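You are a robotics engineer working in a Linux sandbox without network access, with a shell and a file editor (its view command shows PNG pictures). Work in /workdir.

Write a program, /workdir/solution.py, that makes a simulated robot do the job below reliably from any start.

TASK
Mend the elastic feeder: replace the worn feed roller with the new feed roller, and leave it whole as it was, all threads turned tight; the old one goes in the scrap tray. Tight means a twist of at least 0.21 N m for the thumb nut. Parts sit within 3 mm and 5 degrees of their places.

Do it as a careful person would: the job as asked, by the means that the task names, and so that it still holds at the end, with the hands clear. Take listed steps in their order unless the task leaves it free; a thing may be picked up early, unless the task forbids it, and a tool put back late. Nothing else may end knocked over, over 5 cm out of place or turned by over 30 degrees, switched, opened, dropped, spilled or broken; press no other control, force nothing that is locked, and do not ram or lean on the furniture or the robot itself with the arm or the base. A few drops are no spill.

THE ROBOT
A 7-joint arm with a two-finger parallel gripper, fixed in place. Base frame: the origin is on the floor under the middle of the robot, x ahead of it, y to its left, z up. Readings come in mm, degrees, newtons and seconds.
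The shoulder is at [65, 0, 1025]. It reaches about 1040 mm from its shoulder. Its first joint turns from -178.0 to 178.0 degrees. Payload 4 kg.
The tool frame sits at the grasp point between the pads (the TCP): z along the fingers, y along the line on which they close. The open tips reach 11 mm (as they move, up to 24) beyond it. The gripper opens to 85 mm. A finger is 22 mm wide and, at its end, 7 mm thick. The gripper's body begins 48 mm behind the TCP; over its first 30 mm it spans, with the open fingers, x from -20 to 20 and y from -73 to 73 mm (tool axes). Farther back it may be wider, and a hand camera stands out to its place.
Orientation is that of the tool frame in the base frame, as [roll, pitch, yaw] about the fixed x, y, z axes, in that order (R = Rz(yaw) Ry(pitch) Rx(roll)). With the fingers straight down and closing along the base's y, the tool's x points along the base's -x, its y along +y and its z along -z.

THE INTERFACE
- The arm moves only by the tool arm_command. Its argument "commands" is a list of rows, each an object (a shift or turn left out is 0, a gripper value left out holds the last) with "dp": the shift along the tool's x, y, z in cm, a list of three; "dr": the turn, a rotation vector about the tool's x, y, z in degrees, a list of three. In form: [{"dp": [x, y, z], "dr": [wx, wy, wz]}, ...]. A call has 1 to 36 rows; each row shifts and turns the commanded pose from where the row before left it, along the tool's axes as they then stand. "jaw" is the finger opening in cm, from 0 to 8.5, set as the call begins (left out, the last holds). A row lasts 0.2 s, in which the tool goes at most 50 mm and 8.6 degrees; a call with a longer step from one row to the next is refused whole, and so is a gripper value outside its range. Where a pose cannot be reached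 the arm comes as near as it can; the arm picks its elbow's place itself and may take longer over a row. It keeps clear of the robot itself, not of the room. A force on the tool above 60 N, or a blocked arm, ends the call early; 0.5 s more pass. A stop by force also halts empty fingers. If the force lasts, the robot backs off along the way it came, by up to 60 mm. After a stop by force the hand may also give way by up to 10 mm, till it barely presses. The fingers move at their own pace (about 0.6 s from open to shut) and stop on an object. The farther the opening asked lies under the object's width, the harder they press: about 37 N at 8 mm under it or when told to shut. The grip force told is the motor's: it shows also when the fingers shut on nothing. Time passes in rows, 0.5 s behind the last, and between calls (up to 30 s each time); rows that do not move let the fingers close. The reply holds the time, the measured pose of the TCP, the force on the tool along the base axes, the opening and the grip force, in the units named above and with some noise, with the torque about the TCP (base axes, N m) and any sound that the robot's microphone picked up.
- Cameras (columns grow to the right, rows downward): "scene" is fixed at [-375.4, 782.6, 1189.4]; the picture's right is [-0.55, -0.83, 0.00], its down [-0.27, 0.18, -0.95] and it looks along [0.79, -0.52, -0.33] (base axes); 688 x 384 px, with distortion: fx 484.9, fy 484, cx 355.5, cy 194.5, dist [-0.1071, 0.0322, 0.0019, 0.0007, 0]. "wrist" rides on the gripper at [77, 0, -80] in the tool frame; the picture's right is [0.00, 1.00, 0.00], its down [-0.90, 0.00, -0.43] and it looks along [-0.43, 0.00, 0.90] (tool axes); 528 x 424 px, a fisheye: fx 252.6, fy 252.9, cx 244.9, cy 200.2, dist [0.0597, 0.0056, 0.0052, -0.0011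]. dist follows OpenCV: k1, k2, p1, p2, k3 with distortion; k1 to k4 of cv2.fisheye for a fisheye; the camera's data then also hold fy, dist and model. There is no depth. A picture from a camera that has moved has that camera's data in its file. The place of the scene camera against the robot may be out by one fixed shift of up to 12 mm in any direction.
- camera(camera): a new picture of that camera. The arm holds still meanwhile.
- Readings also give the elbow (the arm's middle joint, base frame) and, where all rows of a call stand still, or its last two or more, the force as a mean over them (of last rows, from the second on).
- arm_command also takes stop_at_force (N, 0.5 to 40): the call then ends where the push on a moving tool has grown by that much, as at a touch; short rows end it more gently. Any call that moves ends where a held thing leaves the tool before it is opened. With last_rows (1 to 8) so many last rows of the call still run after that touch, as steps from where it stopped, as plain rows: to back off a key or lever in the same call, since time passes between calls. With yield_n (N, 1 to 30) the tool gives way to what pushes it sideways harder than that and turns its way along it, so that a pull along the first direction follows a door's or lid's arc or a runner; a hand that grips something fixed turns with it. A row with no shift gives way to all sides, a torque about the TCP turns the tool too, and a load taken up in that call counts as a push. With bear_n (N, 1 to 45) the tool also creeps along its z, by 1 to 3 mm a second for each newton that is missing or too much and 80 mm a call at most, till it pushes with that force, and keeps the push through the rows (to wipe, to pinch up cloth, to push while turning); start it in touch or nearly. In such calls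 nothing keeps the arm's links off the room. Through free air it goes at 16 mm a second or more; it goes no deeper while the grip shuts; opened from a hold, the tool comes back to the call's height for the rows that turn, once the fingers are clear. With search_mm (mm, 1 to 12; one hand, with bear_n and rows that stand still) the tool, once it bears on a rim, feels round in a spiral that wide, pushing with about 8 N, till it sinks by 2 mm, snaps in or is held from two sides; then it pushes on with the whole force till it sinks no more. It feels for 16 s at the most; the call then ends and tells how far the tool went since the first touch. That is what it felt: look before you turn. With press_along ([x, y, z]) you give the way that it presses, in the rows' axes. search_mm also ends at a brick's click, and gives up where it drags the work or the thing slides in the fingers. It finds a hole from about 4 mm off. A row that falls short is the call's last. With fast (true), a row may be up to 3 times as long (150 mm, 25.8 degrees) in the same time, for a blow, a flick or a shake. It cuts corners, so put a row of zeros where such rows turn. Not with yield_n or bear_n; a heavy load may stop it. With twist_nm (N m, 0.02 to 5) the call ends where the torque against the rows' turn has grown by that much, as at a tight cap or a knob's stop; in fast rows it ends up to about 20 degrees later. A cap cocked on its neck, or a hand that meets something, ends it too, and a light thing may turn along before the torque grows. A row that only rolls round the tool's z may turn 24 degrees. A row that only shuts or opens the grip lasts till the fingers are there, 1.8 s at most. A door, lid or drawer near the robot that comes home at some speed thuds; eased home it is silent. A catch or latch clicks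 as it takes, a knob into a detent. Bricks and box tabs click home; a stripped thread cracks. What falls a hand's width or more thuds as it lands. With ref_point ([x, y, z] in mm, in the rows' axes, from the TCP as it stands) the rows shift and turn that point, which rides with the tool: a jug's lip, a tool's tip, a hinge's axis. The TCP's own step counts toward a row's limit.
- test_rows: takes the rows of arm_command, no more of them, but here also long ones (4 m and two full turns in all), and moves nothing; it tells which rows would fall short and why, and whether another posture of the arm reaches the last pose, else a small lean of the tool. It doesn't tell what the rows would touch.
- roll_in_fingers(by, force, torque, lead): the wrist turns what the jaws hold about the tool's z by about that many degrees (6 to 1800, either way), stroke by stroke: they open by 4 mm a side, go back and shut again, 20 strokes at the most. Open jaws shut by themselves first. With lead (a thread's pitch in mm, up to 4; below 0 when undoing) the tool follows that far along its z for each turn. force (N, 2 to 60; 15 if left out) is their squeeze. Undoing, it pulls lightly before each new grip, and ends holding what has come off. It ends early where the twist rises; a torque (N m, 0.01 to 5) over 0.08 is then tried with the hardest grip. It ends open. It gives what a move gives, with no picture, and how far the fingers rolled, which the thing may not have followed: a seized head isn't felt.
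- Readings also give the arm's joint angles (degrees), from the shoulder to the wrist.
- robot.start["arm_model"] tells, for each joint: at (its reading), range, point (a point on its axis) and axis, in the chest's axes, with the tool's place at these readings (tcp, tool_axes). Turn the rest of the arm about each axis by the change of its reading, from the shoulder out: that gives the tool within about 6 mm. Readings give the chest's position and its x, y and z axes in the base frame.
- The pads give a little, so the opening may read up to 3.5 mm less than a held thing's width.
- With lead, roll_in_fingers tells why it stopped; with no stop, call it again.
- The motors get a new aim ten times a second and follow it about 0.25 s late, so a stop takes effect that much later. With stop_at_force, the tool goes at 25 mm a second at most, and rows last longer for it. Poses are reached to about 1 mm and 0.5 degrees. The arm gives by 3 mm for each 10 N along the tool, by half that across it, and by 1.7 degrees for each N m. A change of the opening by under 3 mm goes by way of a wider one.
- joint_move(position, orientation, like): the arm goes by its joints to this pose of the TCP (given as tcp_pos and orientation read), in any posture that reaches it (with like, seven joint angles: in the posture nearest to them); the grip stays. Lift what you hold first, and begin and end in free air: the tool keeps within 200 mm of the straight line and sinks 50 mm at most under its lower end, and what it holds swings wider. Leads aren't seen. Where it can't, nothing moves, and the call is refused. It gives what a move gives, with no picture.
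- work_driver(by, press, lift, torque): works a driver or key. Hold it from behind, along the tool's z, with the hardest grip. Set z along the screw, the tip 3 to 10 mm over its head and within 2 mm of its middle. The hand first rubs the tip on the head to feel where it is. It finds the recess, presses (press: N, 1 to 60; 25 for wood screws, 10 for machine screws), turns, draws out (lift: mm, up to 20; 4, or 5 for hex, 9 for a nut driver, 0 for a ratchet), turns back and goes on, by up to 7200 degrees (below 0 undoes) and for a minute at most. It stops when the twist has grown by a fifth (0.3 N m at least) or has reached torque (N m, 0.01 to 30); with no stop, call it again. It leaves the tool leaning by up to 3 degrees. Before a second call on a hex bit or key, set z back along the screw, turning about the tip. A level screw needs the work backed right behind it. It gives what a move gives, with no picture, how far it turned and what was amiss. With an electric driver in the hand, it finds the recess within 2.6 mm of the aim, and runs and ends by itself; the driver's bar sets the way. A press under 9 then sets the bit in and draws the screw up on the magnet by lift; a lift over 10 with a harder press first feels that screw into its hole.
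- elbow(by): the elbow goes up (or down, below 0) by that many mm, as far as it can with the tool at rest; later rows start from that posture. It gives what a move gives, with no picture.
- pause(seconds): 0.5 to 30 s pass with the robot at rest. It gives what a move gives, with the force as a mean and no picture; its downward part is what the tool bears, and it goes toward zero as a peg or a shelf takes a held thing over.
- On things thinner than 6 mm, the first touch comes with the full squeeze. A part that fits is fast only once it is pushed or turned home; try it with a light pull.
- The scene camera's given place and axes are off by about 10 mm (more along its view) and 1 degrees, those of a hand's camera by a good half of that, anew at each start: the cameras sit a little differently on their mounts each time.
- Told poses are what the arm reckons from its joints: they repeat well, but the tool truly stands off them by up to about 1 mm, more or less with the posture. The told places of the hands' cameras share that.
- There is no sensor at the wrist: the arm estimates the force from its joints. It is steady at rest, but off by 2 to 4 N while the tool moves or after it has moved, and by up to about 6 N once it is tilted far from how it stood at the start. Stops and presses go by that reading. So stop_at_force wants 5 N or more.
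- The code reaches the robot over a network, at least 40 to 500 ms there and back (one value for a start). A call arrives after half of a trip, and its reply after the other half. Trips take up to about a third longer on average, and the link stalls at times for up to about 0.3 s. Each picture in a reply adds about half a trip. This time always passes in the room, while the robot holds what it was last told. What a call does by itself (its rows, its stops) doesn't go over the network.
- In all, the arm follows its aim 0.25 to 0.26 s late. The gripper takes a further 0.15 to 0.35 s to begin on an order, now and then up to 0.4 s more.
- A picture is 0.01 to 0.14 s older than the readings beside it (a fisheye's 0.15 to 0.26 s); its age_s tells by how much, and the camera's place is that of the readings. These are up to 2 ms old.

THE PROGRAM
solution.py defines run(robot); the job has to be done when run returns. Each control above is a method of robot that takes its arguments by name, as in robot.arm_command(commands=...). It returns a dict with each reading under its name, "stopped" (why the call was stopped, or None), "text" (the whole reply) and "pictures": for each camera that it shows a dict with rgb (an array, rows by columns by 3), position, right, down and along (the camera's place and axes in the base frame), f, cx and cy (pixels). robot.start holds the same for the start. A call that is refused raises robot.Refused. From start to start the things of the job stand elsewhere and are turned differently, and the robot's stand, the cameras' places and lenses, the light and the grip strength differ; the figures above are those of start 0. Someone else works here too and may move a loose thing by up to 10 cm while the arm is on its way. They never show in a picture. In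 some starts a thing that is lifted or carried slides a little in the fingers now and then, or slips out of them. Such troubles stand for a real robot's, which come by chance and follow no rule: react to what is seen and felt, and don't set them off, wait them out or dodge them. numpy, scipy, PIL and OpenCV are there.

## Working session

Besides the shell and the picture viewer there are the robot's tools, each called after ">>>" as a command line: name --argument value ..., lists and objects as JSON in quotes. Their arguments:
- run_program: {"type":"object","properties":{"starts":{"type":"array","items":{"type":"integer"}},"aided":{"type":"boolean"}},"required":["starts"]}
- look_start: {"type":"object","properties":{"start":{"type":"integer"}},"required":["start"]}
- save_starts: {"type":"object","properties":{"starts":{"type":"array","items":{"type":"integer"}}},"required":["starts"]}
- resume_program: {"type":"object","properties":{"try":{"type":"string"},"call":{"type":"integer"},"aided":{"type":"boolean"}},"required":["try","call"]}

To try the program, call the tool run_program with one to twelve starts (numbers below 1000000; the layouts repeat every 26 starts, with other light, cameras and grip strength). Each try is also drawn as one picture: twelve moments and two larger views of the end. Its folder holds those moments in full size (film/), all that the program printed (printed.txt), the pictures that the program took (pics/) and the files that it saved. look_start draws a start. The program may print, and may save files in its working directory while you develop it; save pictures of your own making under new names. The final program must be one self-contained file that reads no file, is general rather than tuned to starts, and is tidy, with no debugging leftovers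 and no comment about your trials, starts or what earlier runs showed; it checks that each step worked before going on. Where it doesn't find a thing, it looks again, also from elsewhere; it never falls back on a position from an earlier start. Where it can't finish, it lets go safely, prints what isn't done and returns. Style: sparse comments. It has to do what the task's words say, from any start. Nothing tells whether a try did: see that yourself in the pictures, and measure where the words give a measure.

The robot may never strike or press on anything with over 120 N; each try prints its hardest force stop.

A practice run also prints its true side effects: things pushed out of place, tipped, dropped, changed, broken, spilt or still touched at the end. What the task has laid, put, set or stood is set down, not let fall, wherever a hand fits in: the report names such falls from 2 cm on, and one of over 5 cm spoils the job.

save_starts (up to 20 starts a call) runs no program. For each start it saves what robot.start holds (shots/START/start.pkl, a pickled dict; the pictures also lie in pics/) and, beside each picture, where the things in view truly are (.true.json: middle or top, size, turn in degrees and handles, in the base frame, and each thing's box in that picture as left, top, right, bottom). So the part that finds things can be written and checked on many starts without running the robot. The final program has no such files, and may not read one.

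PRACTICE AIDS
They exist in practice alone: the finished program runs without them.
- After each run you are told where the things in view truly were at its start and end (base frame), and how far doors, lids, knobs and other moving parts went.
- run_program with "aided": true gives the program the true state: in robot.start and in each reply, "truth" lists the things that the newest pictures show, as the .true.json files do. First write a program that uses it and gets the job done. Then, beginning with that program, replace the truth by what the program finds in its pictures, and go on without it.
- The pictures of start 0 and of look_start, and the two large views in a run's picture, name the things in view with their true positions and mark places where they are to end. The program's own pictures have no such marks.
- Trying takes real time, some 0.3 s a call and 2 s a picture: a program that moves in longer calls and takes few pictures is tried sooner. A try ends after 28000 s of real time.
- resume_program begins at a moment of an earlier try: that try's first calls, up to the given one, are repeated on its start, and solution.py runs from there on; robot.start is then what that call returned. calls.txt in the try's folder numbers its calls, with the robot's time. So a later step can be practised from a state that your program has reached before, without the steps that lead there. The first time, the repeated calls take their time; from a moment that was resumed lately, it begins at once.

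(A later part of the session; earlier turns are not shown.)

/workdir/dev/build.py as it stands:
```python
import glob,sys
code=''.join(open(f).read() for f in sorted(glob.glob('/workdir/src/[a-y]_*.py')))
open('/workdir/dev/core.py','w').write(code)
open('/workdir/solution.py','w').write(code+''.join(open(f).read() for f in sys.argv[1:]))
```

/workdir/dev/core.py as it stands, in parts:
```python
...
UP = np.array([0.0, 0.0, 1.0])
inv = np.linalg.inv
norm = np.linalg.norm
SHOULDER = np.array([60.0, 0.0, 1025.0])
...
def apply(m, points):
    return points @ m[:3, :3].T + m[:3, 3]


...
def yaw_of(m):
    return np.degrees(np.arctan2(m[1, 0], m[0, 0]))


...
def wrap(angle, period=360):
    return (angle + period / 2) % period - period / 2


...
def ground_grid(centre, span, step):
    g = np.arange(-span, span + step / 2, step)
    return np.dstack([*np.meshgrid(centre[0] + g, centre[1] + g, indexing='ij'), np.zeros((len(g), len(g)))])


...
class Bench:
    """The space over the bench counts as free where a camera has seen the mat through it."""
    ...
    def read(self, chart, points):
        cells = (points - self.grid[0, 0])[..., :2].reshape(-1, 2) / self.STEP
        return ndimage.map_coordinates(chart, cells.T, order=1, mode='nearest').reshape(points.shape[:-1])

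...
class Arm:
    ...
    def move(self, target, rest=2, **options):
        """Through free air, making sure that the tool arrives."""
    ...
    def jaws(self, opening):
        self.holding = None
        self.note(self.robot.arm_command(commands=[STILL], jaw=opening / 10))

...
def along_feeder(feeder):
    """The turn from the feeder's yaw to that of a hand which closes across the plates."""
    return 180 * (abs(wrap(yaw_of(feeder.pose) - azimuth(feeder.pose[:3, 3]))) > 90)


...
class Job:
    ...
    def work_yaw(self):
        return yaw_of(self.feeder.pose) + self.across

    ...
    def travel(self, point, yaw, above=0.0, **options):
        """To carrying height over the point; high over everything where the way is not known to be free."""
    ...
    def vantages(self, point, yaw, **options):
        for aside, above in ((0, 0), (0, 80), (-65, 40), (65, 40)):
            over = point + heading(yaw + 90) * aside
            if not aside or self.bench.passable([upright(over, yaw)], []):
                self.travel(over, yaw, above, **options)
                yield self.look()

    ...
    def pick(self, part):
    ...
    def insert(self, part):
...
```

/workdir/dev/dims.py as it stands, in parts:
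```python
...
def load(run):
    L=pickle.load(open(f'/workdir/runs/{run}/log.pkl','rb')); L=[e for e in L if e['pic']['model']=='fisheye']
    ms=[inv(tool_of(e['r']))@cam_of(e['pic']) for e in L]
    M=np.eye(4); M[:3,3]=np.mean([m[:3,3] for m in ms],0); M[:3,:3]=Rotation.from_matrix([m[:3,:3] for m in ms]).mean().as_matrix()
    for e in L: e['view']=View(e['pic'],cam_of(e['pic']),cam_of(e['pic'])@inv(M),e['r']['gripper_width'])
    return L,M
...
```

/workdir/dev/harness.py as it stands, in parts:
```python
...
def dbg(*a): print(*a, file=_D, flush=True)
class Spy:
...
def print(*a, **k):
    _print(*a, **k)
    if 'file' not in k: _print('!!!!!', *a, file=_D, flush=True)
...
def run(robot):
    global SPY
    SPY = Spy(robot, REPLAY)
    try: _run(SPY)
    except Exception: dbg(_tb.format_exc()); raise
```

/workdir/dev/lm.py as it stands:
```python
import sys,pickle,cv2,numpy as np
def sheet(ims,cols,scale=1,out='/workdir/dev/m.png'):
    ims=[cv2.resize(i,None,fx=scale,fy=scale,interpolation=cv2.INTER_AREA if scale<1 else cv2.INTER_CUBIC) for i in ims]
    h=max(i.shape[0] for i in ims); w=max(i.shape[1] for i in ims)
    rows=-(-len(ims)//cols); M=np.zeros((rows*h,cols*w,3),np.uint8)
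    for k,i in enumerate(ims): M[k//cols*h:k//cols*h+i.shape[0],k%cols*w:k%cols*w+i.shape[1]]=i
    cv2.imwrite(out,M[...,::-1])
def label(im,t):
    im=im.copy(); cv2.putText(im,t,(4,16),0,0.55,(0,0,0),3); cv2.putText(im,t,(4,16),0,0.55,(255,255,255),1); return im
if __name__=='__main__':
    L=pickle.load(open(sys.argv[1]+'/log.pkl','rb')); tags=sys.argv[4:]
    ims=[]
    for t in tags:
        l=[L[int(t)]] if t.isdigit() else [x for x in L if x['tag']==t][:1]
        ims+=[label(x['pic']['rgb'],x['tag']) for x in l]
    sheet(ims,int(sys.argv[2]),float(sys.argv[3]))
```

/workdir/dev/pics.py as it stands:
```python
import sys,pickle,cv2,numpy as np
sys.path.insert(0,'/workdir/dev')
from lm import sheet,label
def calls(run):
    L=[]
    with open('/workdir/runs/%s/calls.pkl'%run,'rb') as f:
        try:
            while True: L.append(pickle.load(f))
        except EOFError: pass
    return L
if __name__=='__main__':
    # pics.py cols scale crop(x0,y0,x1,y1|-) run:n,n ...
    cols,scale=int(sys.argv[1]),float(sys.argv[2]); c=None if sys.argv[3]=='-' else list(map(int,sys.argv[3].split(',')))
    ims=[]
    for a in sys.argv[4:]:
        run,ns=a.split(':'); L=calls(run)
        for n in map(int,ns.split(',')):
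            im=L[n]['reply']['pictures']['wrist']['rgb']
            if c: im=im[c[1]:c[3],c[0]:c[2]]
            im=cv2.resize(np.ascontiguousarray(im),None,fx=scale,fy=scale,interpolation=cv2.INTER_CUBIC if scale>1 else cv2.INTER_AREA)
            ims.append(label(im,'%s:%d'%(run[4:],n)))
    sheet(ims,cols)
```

>>> resume_program --try "019_start3" --call 113 --aided true

```text
start 3: the program ran to its end; ended at 390 s after 8 calls; force stops 0; side effects: none; picture: runs/020_start3/film.png
truly, at the start (base frame, mm): elastic feeder base middle [369.0, 474.0, 754.0], turned 10.0 degrees; feed roller middle [443.0, 323.0, 719.0], turned 25.0 degrees; pinch roller middle [389.0, 477.0, 735.0], turned 10.0 degrees; bearing plate middle [369.0, 474.0, 758.0], turned 10.0 degrees; top plate middle [369.0, 474.0, 781.0], turned 10.0 degrees; hand wheel middle [349.0, 470.0, 794.0], turned 10.0 degrees; thumb nut middle [292.0, 460.0, 792.0], turned 10.0 degrees; thumb nut middle [446.0, 487.0, 792.0], turned 10.0 degrees; worn feed roller middle [349.0, 470.0, 735.0], turned 10.0 degrees; scrap top [595.0, 280.0, 708.0], turned -120.0 degrees; scrap tray middle [595.0, 280.0, 720.0], turned -120.0 degrees
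truly, at the end (base frame, mm): elastic feeder base middle [369.0, 474.0, 754.0], turned 10.0 degrees; feed roller middle [443.0, 323.0, 719.0], turned 25.0 degrees; pinch roller middle [389.0, 477.0, 735.0], turned 10.0 degrees; bearing plate middle [369.0, 474.0, 758.0], turned 10.0 degrees; gear middle [349.0, 470.0, 768.0], turned 10.0 degrees; gear middle [389.0, 477.0, 768.0], turned 18.0 degrees; top plate middle [349.0, 542.0, 718.0], turned 10.0 degrees; hand wheel middle [369.0, 348.0, 713.0], turned 9.0 degrees; thumb nut middle [198.0, 488.0, 711.0], turned 55.0 degrees; thumb nut middle [319.0, 344.0, 711.0], turned 35.0 degrees; worn feed roller middle [349.0, 470.0, 735.0], turned 10.0 degrees; scrap top [595.0, 280.0, 708.0], turned -120.0 degrees; iron plug middle [163.0, 643.0, 725.0], turned 135.0 degrees; poly mailer middle [578.0, 692.0, 734.0], its own corners [[812.0, 633.0, 733.0], [543.0, 929.0, 735.0], [344.0, 750.0, 733.0], [614.0, 454.0, 733.0]], 100% lying open; banded mailer bundle middle [580.0, 693.0, 718.0], turned 131.0 degrees; scrap tray middle [595.0, 280.0, 720.0], turned -120.0 degrees
```

>>> resume_program --try "019_start4" --call 276 --aided true

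```text
start 4: the program ran to its end; ended at 730 s after 8 calls; force stops 0; side effects: none; picture: runs/021_start4/film.png
truly, at the start (base frame, mm): elastic feeder base middle [500.0, 381.0, 754.0], turned -26.0 degrees; feed roller middle [670.0, 276.0, 719.0], turned 15.0 degrees; pinch roller middle [518.0, 372.0, 735.0], turned -26.0 degrees; bearing plate middle [500.0, 381.0, 758.0], turned -26.0 degrees; gear middle [481.0, 390.0, 768.0], turned -26.0 degrees; gear middle [518.0, 372.0, 768.0], turned -18.0 degrees; top plate middle [500.0, 381.0, 781.0], turned -26.0 degrees; hand wheel middle [481.0, 390.0, 794.0], turned -26.0 degrees; thumb nut middle [430.0, 415.0, 792.0], turned -26.0 degrees; thumb nut middle [570.0, 347.0, 792.0], turned -26.0 degrees; worn feed roller middle [481.0, 390.0, 735.0], turned -26.0 degrees; scrap top [757.0, 177.0, 708.0], turned -45.0 degrees
truly, at the end (base frame, mm): elastic feeder base middle [500.0, 381.0, 754.0], turned -26.0 degrees; feed roller middle [481.0, 390.0, 735.0], turned -26.0 degrees; pinch roller middle [518.0, 372.0, 735.0], turned -26.0 degrees; bearing plate middle [500.0, 382.0, 758.0], turned 154.0 degrees; gear middle [482.0, 390.0, 768.0], turned -100.0 degrees; gear middle [519.0, 372.0, 768.0], turned -33.0 degrees; top plate middle [537.0, 452.0, 716.0], turned -26.0 degrees; hand wheel middle [540.0, 251.0, 713.0], turned -71.0 degrees; thumb nut middle [470.0, 286.0, 711.0], turned -89.0 degrees; thumb nut middle [600.0, 247.0, 711.0], turned -1.0 degrees; worn feed roller middle [758.0, 176.0, 723.0], turned 104.0 degrees; scrap top [757.0, 177.0, 708.0], turned -45.0 degrees; poly mailer middle [649.0, 692.0, 734.0], its own corners [[883.0, 633.0, 733.0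], [614.0, 929.0, 735.0], [415.0, 750.0, 733.0], [685.0, 454.0, 733.0]], 100% lying open; banded mailer bundle middle [651.0, 693.0, 718.0], turned 131.0 degrees; iron plug middle [233.0, 643.0, 725.0], turned 135.0 degrees; scrap tray middle [757.0, 177.0, 720.0], turned -45.0 degrees
```

```bash
cd /workdir; cat runs/02[01]_*/dbg.txt | cut -c1-220
```

```text
  1 pic look
# [-8.8 65.5 15. ] {'name': 'top plate', 'centre': [349.0, 537.0, 719.0], 'size': [190.0, 52.0, 8.0], 'yaw': 10.0, 'tilt': 27, 'foot_top_z': [704.0, 735.0]}
  2 375 move n=3 jaw=0 [349.0, 537.0, 850.0] [180.0, 0.0, 10.0] F [0.3, -0.8, 1.3] w 0.0 j7 -72   
  3 377 move n=5 [349.4, 536.5, 767.2] [180.0, 0.0, 10.0] F [-0.1, -1.8, 1.2] w 0.0 j7 -75   
  4 380  n=12 sf=5 [349.4, 537.7, 749.6] [180.0, 0.0, 10.0] F [-1.3, -0.7, 2.7] w 0.0 j7 -75 stopped in row 10: the force on the tool changed by as much as was asked; the commanded pose now lies on the row's line,  
  5 385  n=20 bear_n=8 [341.6, 585.6, 727.9] [179.9, -0.1, 9.9] F [0.3, -6.3, 6.4] w 0.0 j7 -73   
  6 387 move n=6 [341.0, 587.4, 846.1] [-179.9, 0.0, 10.0] F [-1.4, -0.1, 0.2] w 0.0 j7 -70   
  7 389 move n=3 [341.5, 584.9, 849.8] [180.0, 0.0, 10.0] F [-1.8, -1.4, 0.1] w 0.0 j7 -71   
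  8 pic look
# [-7.9 70.4 14. ] {'name': 'top plate', 'centre': [349.0, 542.0, 718.0], 'size': [190.0, 52.0, 8.0], 'yaw': 10.0, 'tilt': 23, 'foot_top_z': [704.0, 732.0]}
  1 pic look
# [ 1.2 79.6 12. ] {'name': 'top plate', 'centre': [536.0, 452.0, 716.0], 'size': [190.0, 52.0, 8.0], 'yaw': -26.0, 'tilt': 19, 'foot_top_z': [704.0, 728.0]}
  2 718 move n=3 jaw=0 [536.2, 451.4, 849.8] [180.0, 0.1, -25.9] F [1.1, 0.6, 0.1] w 0.0 j7 -83   
  3 720 move n=5 [536.5, 452.1, 763.6] [180.0, 0.1, -25.9] F [0.1, 0.9, -0.8] w 0.0 j7 -85   
  4 723  n=12 sf=5 [537.2, 452.5, 745.3] [180.0, 0.1, -25.9] F [0.6, 1.1, 0.0] w 0.0 j7 -85 stopped in row 11: the force on the tool changed by as much as was asked; the commanded pose now lies on the row's line,  
  5 726  n=15 bear_n=8 [552.0, 484.3, 731.4] [179.9, 0.1, -25.8] F [1.0, 0.5, -0.6] w 0.0 j7 -82   
  6 728 move n=5 [552.2, 484.9, 851.4] [-179.9, 0.1, -25.9] F [1.7, 1.1, 1.0] w 0.0 j7 -80   
  7 730 move n=3 [551.8, 483.7, 849.4] [-179.8, -0.3, -25.8] F [0.4, 2.3, 0.2] w 0.0 j7 -80   
  8 pic look
# [ 2.1 80.  12. ] {'name': 'top plate', 'centre': [537.0, 452.0, 716.0], 'size': [190.0, 52.0, 8.0], 'yaw': -26.0, 'tilt': 19, 'foot_top_z': [704.0, 728.0]}
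```

```bash
cd /workdir && grep -A4 '===== take off the \(top\|bearing\) plate' runs/019_start6/dbg.txt | grep '=====\|pic' ; cat >> dev/harness.py <<'E'
def restore(robot, run, call):
    """A Job as it stood at that camera call of that run."""
    global SPY, JOB
    with open('/workdir/runs/%s/calls.pkl' % run, 'rb') as f:
        for _ in range(call + 1): e = _pk.load(f)
    st = e['state']; SPY = Spy(robot); job = Job(SPY); job.arm.mount = st['mount']; job.feeder.pose = st['feeder']
    for p, (r, pl) in zip(job.feeder.parts, st['parts']): p.rise, p.place = r, pl
    level, _, free, inside, pose0, _, job.tray.place = _pk.load(open('/workdir/runs/%s/bench.pkl' % run, 'rb'))
    b = job.bench = Bench.__new__(Bench); b.level, b.free, b.inside = level, free, inside
    b.grid = ground_grid(pose0[:3, 3], b.SPAN, b.STEP) + UP * level; b.radius = norm((b.grid - SHOULDER)[..., :2], axis=2); b.printed = np.zeros(b.radius.shape, bool)
    job.across = along_feeder(job.feeder)
    return job
def next_case(name, cases):
    p = '/workdir/dev/case_%s.txt' % name
    n = int(open(p).read()) if _os.path.exists(p) else 0
    open(p, 'w').write(str(n + 1)); dbg('# CASE', cases[n])
    return cases[n]
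def T(job, name):
    return ['%s v/z %s tilt %s yaw %.0f' % (t['name'], apply(inv(job.feeder.pose), np.array(t['centre'])).round(), t['tilt'], wrap(t['yaw'] - yaw_of(job.feeder.pose), 180)) for t in SPY.truth if t['name'] == name]
E
python - <<'E'
import sys; sys.path.insert(0,'/workdir/dev')
from pics import calls
L=calls('019_start6')
for n,c in enumerate(L[:200]):
    if c['name']=='camera' and n>95 and c['state']['held'] is None and L[n+2]['who'][-2:]==['pick','reach_down']: print(n,[r for r,_ in c['state']['parts']])
E
```

```text
===== take off the top plate real 434
109 pic vantages/look/look
===== take off the bearing plate real 490
151 pic vantages/look/look
109 [None, None, None, 0.0, 0.0, 0.0, 0.0, 0.0, None]
124 [None, None, None, None, 0.0, 0.0, 0.0, 0.0, None]
139 [None, None, None, None, None, 0.0, 0.0, 0.0, None]
151 [None, None, None, None, None, None, 0.0, 0.0, None]
166 [None, None, None, None, None, None, None, 0.0, None]
174 [None, None, None, None, None, None, None, None, None]
189 [None, None, None, None, None, None, None, None, None]
```

```bash
cd /workdir && cat > dev/x_pdrop.py <<'E'
def run(robot):
    call, u, v, turn = next_case('pdrop', [(109, 3, 8, 1), (109, -5, -18, -3), (109, 10, 30, 6), (109, 0, -42, 0), (109, -15, 54, -12), (109, 2, -2.5, 0), (151, 4, 10, 2), (151, -6, -24, 4), (151, 0, 38, 0), (151, 12, -55, -10)])
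    job = restore(robot, '019_start6', call); f, arm = job.feeder, job.arm
    part = f.top if call == 109 else f.bearing
    job.pick(part); p = apply(f.pose, np.array([u, v, 0.]))
    job.travel(p, job.work_yaw() + turn); arm.jaws(58); job.held = None; arm.move(arm.aim, rest=8)
    for view in job.vantages(p, job.work_yaw(), jaw=6.6): pass
    dbg('# END', (u, v, turn), T(job, part.name))
E
rm -f dev/case_*.txt; python dev/build.py dev/harness.py dev/x_pdrop.py
```

```text
(no output)
```

>>> resume_program --try "019_start6" --call 109 --aided true

```text
start 6: the program ran to its end; ended at 378 s after 15 calls; force stops 0; side effects: none; picture: runs/022_start6/film.png
truly, at the start (base frame, mm): elastic feeder base middle [635.0, -39.0, 754.0], turned -145.0 degrees; feed roller middle [532.0, -220.0, 719.0], turned -154.0 degrees; pinch roller middle [618.0, -51.0, 735.0], turned -145.0 degrees; bearing plate middle [635.0, -39.0, 758.0], turned -145.0 degrees; top plate middle [635.0, -39.0, 781.0], turned -145.0 degrees; hand wheel middle [652.0, -27.0, 794.0], turned -145.0 degrees; thumb nut middle [699.0, 6.0, 792.0], turned -145.0 degrees; thumb nut middle [571.0, -83.0, 792.0], turned -145.0 degrees; worn feed roller middle [652.0, -27.0, 735.0], turned -145.0 degrees; scrap top [292.0, -251.0, 708.0], turned -95.0 degrees
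truly, at the end (base frame, mm): elastic feeder base middle [635.0, -39.0, 754.0], turned -145.0 degrees; feed roller middle [532.0, -220.0, 719.0], turned -154.0 degrees; pinch roller middle [618.0, -51.0, 735.0], turned -145.0 degrees; bearing plate middle [635.0, -39.0, 758.0], turned -145.0 degrees; gear middle [652.0, -27.0, 768.0], turned -145.0 degrees; gear middle [618.0, -51.0, 768.0], turned -140.0 degrees; top plate middle [661.0, -100.0, 720.0], turned -145.0 degrees; hand wheel middle [466.0, -262.0, 713.0], turned -145.0 degrees; thumb nut middle [649.0, -186.0, 711.0], turned 144.0 degrees; thumb nut middle [547.0, -130.0, 711.0], turned -156.0 degrees; worn feed roller middle [652.0, -27.0, 735.0], turned -145.0 degrees; scrap top [292.0, -251.0, 708.0], turned -95.0 degrees; iron plug middle [785.0, 191.0, 725.0], turned 45.0 degrees; poly mailer middle [834.0, -226.0, 734.0], its own corners [[776.0, -460.0, 733.0], [1071.0, -190.0, 735.0], [891.0, 8.0, 733.0], [596.0, -262.0, 733.0]], 100% lying open; banded mailer bundle middle [835.0, -227.0, 718.0], turned 41.0 degrees; scrap tray middle [292.0, -251.0, 720.0], turned -95.0 degrees
```

```bash
cd /workdir; tail -n 4 runs/022_*/dbg.txt | cut -c1-200
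```

```text
 13 376 vantages/travel/move n=2 [601.4, 6.4, 928.0] [-180.0, -0.2, 34.7] F [0.7, -0.5, -1.5] w 66.4 j7 -3   
 14 378 vantages/travel/move n=3 jaw=6.6 [601.5, 6.1, 888.0] [-179.7, -0.2, 34.7] F [0.9, 0.7, -1.3] w 66.4 j7 -5   
 15 pic vantages/look/look
# END (3, 8, 1) ['top plate v/z [15. 65. 15.] tilt 28 yaw 0']
```

>>> resume_program --try "019_start6" --call 109 --aided true

```text
start 6: the program ran to its end; ended at 381 s after 18 calls; force stops 0; side effects: none; picture: runs/023_start6/film.png
truly, at the start (base frame, mm): elastic feeder base middle [635.0, -39.0, 754.0], turned -145.0 degrees; feed roller middle [532.0, -220.0, 719.0], turned -154.0 degrees; pinch roller middle [618.0, -51.0, 735.0], turned -145.0 degrees; bearing plate middle [635.0, -39.0, 758.0], turned -145.0 degrees; top plate middle [635.0, -39.0, 781.0], turned -145.0 degrees; hand wheel middle [652.0, -27.0, 794.0], turned -145.0 degrees; thumb nut middle [699.0, 6.0, 792.0], turned -145.0 degrees; thumb nut middle [571.0, -83.0, 792.0], turned -145.0 degrees; worn feed roller middle [652.0, -27.0, 735.0], turned -145.0 degrees; scrap top [292.0, -251.0, 708.0], turned -95.0 degrees
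truly, at the end (base frame, mm): elastic feeder base middle [635.0, -39.0, 754.0], turned -145.0 degrees; feed roller middle [532.0, -220.0, 719.0], turned -154.0 degrees; pinch roller middle [618.0, -51.0, 735.0], turned -145.0 degrees; bearing plate middle [635.0, -40.0, 758.0], turned -145.0 degrees; gear middle [652.0, -28.0, 768.0], turned -145.0 degrees; gear middle [618.0, -51.0, 768.0], turned -142.0 degrees; top plate middle [593.0, 38.0, 708.0], turned -144.0 degrees; hand wheel middle [466.0, -262.0, 713.0], turned -145.0 degrees; thumb nut middle [649.0, -186.0, 711.0], turned 144.0 degrees; thumb nut middle [547.0, -130.0, 711.0], turned -156.0 degrees; worn feed roller middle [652.0, -27.0, 735.0], turned -145.0 degrees; scrap top [292.0, -251.0, 708.0], turned -95.0 degrees; iron plug middle [785.0, 191.0, 725.0], turned 45.0 degrees; poly mailer middle [834.0, -226.0, 734.0], its own corners [[776.0, -460.0, 733.0], [1071.0, -190.0, 735.0], [891.0, 8.0, 733.0], [596.0, -262.0, 733.0]], 100% lying open; banded mailer bundle middle [835.0, -227.0, 718.0], turned 41.0 degrees; scrap tray middle [292.0, -251.0, 720.0], turned -95.0 degrees
```

>>> resume_program --try "019_start6" --call 109 --aided true

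```text
start 6: the program ran to its end; ended at 378 s after 15 calls; force stops 0; side effects: none; picture: runs/024_start6/film.png
truly, at the start (base frame, mm): elastic feeder base middle [635.0, -39.0, 754.0], turned -145.0 degrees; feed roller middle [532.0, -220.0, 719.0], turned -154.0 degrees; pinch roller middle [618.0, -51.0, 735.0], turned -145.0 degrees; bearing plate middle [635.0, -39.0, 758.0], turned -145.0 degrees; top plate middle [635.0, -39.0, 781.0], turned -145.0 degrees; hand wheel middle [652.0, -27.0, 794.0], turned -145.0 degrees; thumb nut middle [699.0, 6.0, 792.0], turned -145.0 degrees; thumb nut middle [571.0, -83.0, 792.0], turned -145.0 degrees; worn feed roller middle [652.0, -27.0, 735.0], turned -145.0 degrees; scrap top [292.0, -251.0, 708.0], turned -95.0 degrees
truly, at the end (base frame, mm): elastic feeder base middle [635.0, -39.0, 754.0], turned -145.0 degrees; feed roller middle [532.0, -220.0, 719.0], turned -154.0 degrees; pinch roller middle [618.0, -51.0, 735.0], turned -145.0 degrees; bearing plate middle [635.0, -39.0, 758.0], turned -145.0 degrees; gear middle [652.0, -27.0, 768.0], turned -145.0 degrees; gear middle [618.0, -51.0, 768.0], turned -138.0 degrees; top plate middle [675.0, -110.0, 716.0], turned -145.0 degrees; hand wheel middle [466.0, -262.0, 713.0], turned -145.0 degrees; thumb nut middle [649.0, -186.0, 711.0], turned 144.0 degrees; thumb nut middle [547.0, -130.0, 711.0], turned -156.0 degrees; worn feed roller middle [652.0, -27.0, 735.0], turned -145.0 degrees; scrap top [292.0, -251.0, 708.0], turned -95.0 degrees; iron plug middle [785.0, 191.0, 725.0], turned 45.0 degrees; poly mailer middle [834.0, -226.0, 734.0], its own corners [[776.0, -460.0, 733.0], [1071.0, -190.0, 735.0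], [891.0, 8.0, 733.0], [596.0, -262.0, 733.0]], 100% lying open; banded mailer bundle middle [835.0, -227.0, 718.0], turned 41.0 degrees; scrap tray middle [292.0, -251.0, 720.0], turned -95.0 degrees
```

>>> resume_program --try "019_start6" --call 109 --aided true

```text
start 6: the program ran to its end; ended at 381 s after 17 calls; force stops 0; side effects: none; picture: runs/025_start6/film.png
truly, at the start (base frame, mm): elastic feeder base middle [635.0, -39.0, 754.0], turned -145.0 degrees; feed roller middle [532.0, -220.0, 719.0], turned -154.0 degrees; pinch roller middle [618.0, -51.0, 735.0], turned -145.0 degrees; bearing plate middle [635.0, -39.0, 758.0], turned -145.0 degrees; top plate middle [635.0, -39.0, 781.0], turned -145.0 degrees; hand wheel middle [652.0, -27.0, 794.0], turned -145.0 degrees; thumb nut middle [699.0, 6.0, 792.0], turned -145.0 degrees; thumb nut middle [571.0, -83.0, 792.0], turned -145.0 degrees; worn feed roller middle [652.0, -27.0, 735.0], turned -145.0 degrees; scrap top [292.0, -251.0, 708.0], turned -95.0 degrees
truly, at the end (base frame, mm): elastic feeder base middle [635.0, -39.0, 754.0], turned -145.0 degrees; feed roller middle [532.0, -220.0, 719.0], turned -154.0 degrees; pinch roller middle [618.0, -51.0, 735.0], turned -145.0 degrees; bearing plate middle [635.0, -40.0, 758.0], turned -145.0 degrees; gear middle [652.0, -28.0, 768.0], turned -145.0 degrees; gear middle [618.0, -51.0, 768.0], turned -138.0 degrees; top plate middle [611.0, -5.0, 744.0], turned -145.0 degrees; hand wheel middle [466.0, -262.0, 713.0], turned -145.0 degrees; thumb nut middle [649.0, -186.0, 711.0], turned 144.0 degrees; thumb nut middle [547.0, -130.0, 711.0], turned -156.0 degrees; scrap top [292.0, -251.0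, 708.0], turned -95.0 degrees; iron plug middle [785.0, 191.0, 725.0], turned 45.0 degrees; poly mailer middle [834.0, -226.0, 734.0], its own corners [[776.0, -460.0, 733.0], [1071.0, -190.0, 735.0], [891.0, 8.0, 733.0], [596.0, -262.0, 733.0]], 100% lying open; banded mailer bundle middle [835.0, -227.0, 718.0], turned 41.0 degrees; scrap tray middle [292.0, -251.0, 720.0], turned -95.0 degrees
```

>>> resume_program --try "019_start6" --call 109 --aided true

```text
start 6: the program ran to its end; ended at 380 s after 17 calls; force stops 0; side effects: none; picture: runs/026_start6/film.png
truly, at the start (base frame, mm): elastic feeder base middle [635.0, -39.0, 754.0], turned -145.0 degrees; feed roller middle [532.0, -220.0, 719.0], turned -154.0 degrees; pinch roller middle [618.0, -51.0, 735.0], turned -145.0 degrees; bearing plate middle [635.0, -39.0, 758.0], turned -145.0 degrees; top plate middle [635.0, -39.0, 781.0], turned -145.0 degrees; hand wheel middle [652.0, -27.0, 794.0], turned -145.0 degrees; thumb nut middle [699.0, 6.0, 792.0], turned -145.0 degrees; thumb nut middle [571.0, -83.0, 792.0], turned -145.0 degrees; worn feed roller middle [652.0, -27.0, 735.0], turned -145.0 degrees; scrap top [292.0, -251.0, 708.0], turned -95.0 degrees
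truly, at the end (base frame, mm): elastic feeder base middle [635.0, -39.0, 754.0], turned -145.0 degrees; feed roller middle [532.0, -220.0, 719.0], turned -154.0 degrees; pinch roller middle [618.0, -51.0, 735.0], turned -145.0 degrees; bearing plate middle [635.0, -39.0, 758.0], turned -145.0 degrees; gear middle [652.0, -27.0, 768.0], turned -145.0 degrees; gear middle [618.0, -51.0, 768.0], turned -139.0 degrees; top plate middle [679.0, -90.0, 720.0], turned -147.0 degrees; hand wheel middle [466.0, -262.0, 713.0], turned -145.0 degrees; thumb nut middle [649.0, -186.0, 711.0], turned 144.0 degrees; thumb nut middle [547.0, -130.0, 711.0], turned -156.0 degrees; worn feed roller middle [652.0, -27.0, 735.0], turned -145.0 degrees; scrap top [292.0, -251.0, 708.0], turned -95.0 degrees; iron plug middle [785.0, 191.0, 725.0], turned 45.0 degrees; poly mailer middle [834.0, -226.0, 734.0], its own corners [[776.0, -460.0, 733.0], [1071.0, -190.0, 735.0], [891.0, 8.0, 733.0], [596.0, -262.0, 733.0]], 100% lying open; banded mailer bundle middle [835.0, -227.0, 718.0], turned 41.0 degrees
```

>>> resume_program --try "019_start6" --call 109 --aided true

```text
start 6: the program ran to its end; ended at 378 s after 15 calls; force stops 0; side effects: none; picture: runs/027_start6/film.png
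truly, at the start (base frame, mm): elastic feeder base middle [635.0, -39.0, 754.0], turned -145.0 degrees; feed roller middle [532.0, -220.0, 719.0], turned -154.0 degrees; pinch roller middle [618.0, -51.0, 735.0], turned -145.0 degrees; bearing plate middle [635.0, -39.0, 758.0], turned -145.0 degrees; top plate middle [635.0, -39.0, 781.0], turned -145.0 degrees; hand wheel middle [652.0, -27.0, 794.0], turned -145.0 degrees; thumb nut middle [699.0, 6.0, 792.0], turned -145.0 degrees; thumb nut middle [571.0, -83.0, 792.0], turned -145.0 degrees; worn feed roller middle [652.0, -27.0, 735.0], turned -145.0 degrees; scrap top [292.0, -251.0, 708.0], turned -95.0 degrees
truly, at the end (base frame, mm): elastic feeder base middle [635.0, -39.0, 754.0], turned -145.0 degrees; feed roller middle [532.0, -220.0, 719.0], turned -154.0 degrees; pinch roller middle [618.0, -51.0, 735.0], turned -145.0 degrees; bearing plate middle [635.0, -39.0, 758.0], turned -145.0 degrees; gear middle [652.0, -27.0, 768.0], turned -145.0 degrees; gear middle [618.0, -51.0, 768.0], turned -138.0 degrees; top plate middle [578.0, 41.0, 708.0], turned -145.0 degrees; hand wheel middle [466.0, -262.0, 713.0], turned -145.0 degrees; thumb nut middle [649.0, -186.0, 711.0], turned 144.0 degrees; thumb nut middle [547.0, -130.0, 711.0], turned -156.0 degrees; worn feed roller middle [652.0, -27.0, 735.0], turned -145.0 degrees; scrap top [292.0, -251.0, 708.0], turned -95.0 degrees; iron plug middle [785.0, 191.0, 725.0], turned 45.0 degrees; poly mailer middle [834.0, -226.0, 734.0], its own corners [[776.0, -460.0, 733.0], [1071.0, -190.0, 735.0], [891.0, 8.0, 733.0], [596.0, -262.0, 733.0]], 100% lying open; banded mailer bundle middle [835.0, -227.0, 718.0], turned 41.0 degrees; scrap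 tray middle [292.0, -251.0, 720.0], turned -95.0 degrees
```

```bash
cd /workdir; grep '# END' runs/02[2-9]_*/dbg.txt | cut -c1-200; cat dev/case_pdrop.txt
```

```text
runs/022_start6/dbg.txt:# END (3, 8, 1) ['top plate v/z [15. 65. 15.] tilt 28 yaw 0']
runs/023_start6/dbg.txt:# END (-5, -18, -3) ['top plate v/z [ -8. -87.   3.] tilt 180 yaw 1']
runs/024_start6/dbg.txt:# END (10, 30, 6) ['top plate v/z [ 9. 81. 11.] tilt 162 yaw 0']
runs/025_start6/dbg.txt:# END (0, -42, 0) ['top plate v/z [  2. -42.  39.] tilt 57 yaw 0']
runs/026_start6/dbg.txt:# END (-15, 54, -12) ['top plate v/z [-6. 67. 15.] tilt 24 yaw -2']
runs/027_start6/dbg.txt:# END (2, -2.5, 0) ['top plate v/z [  3. -98.   3.] tilt 0 yaw 0']
6
```

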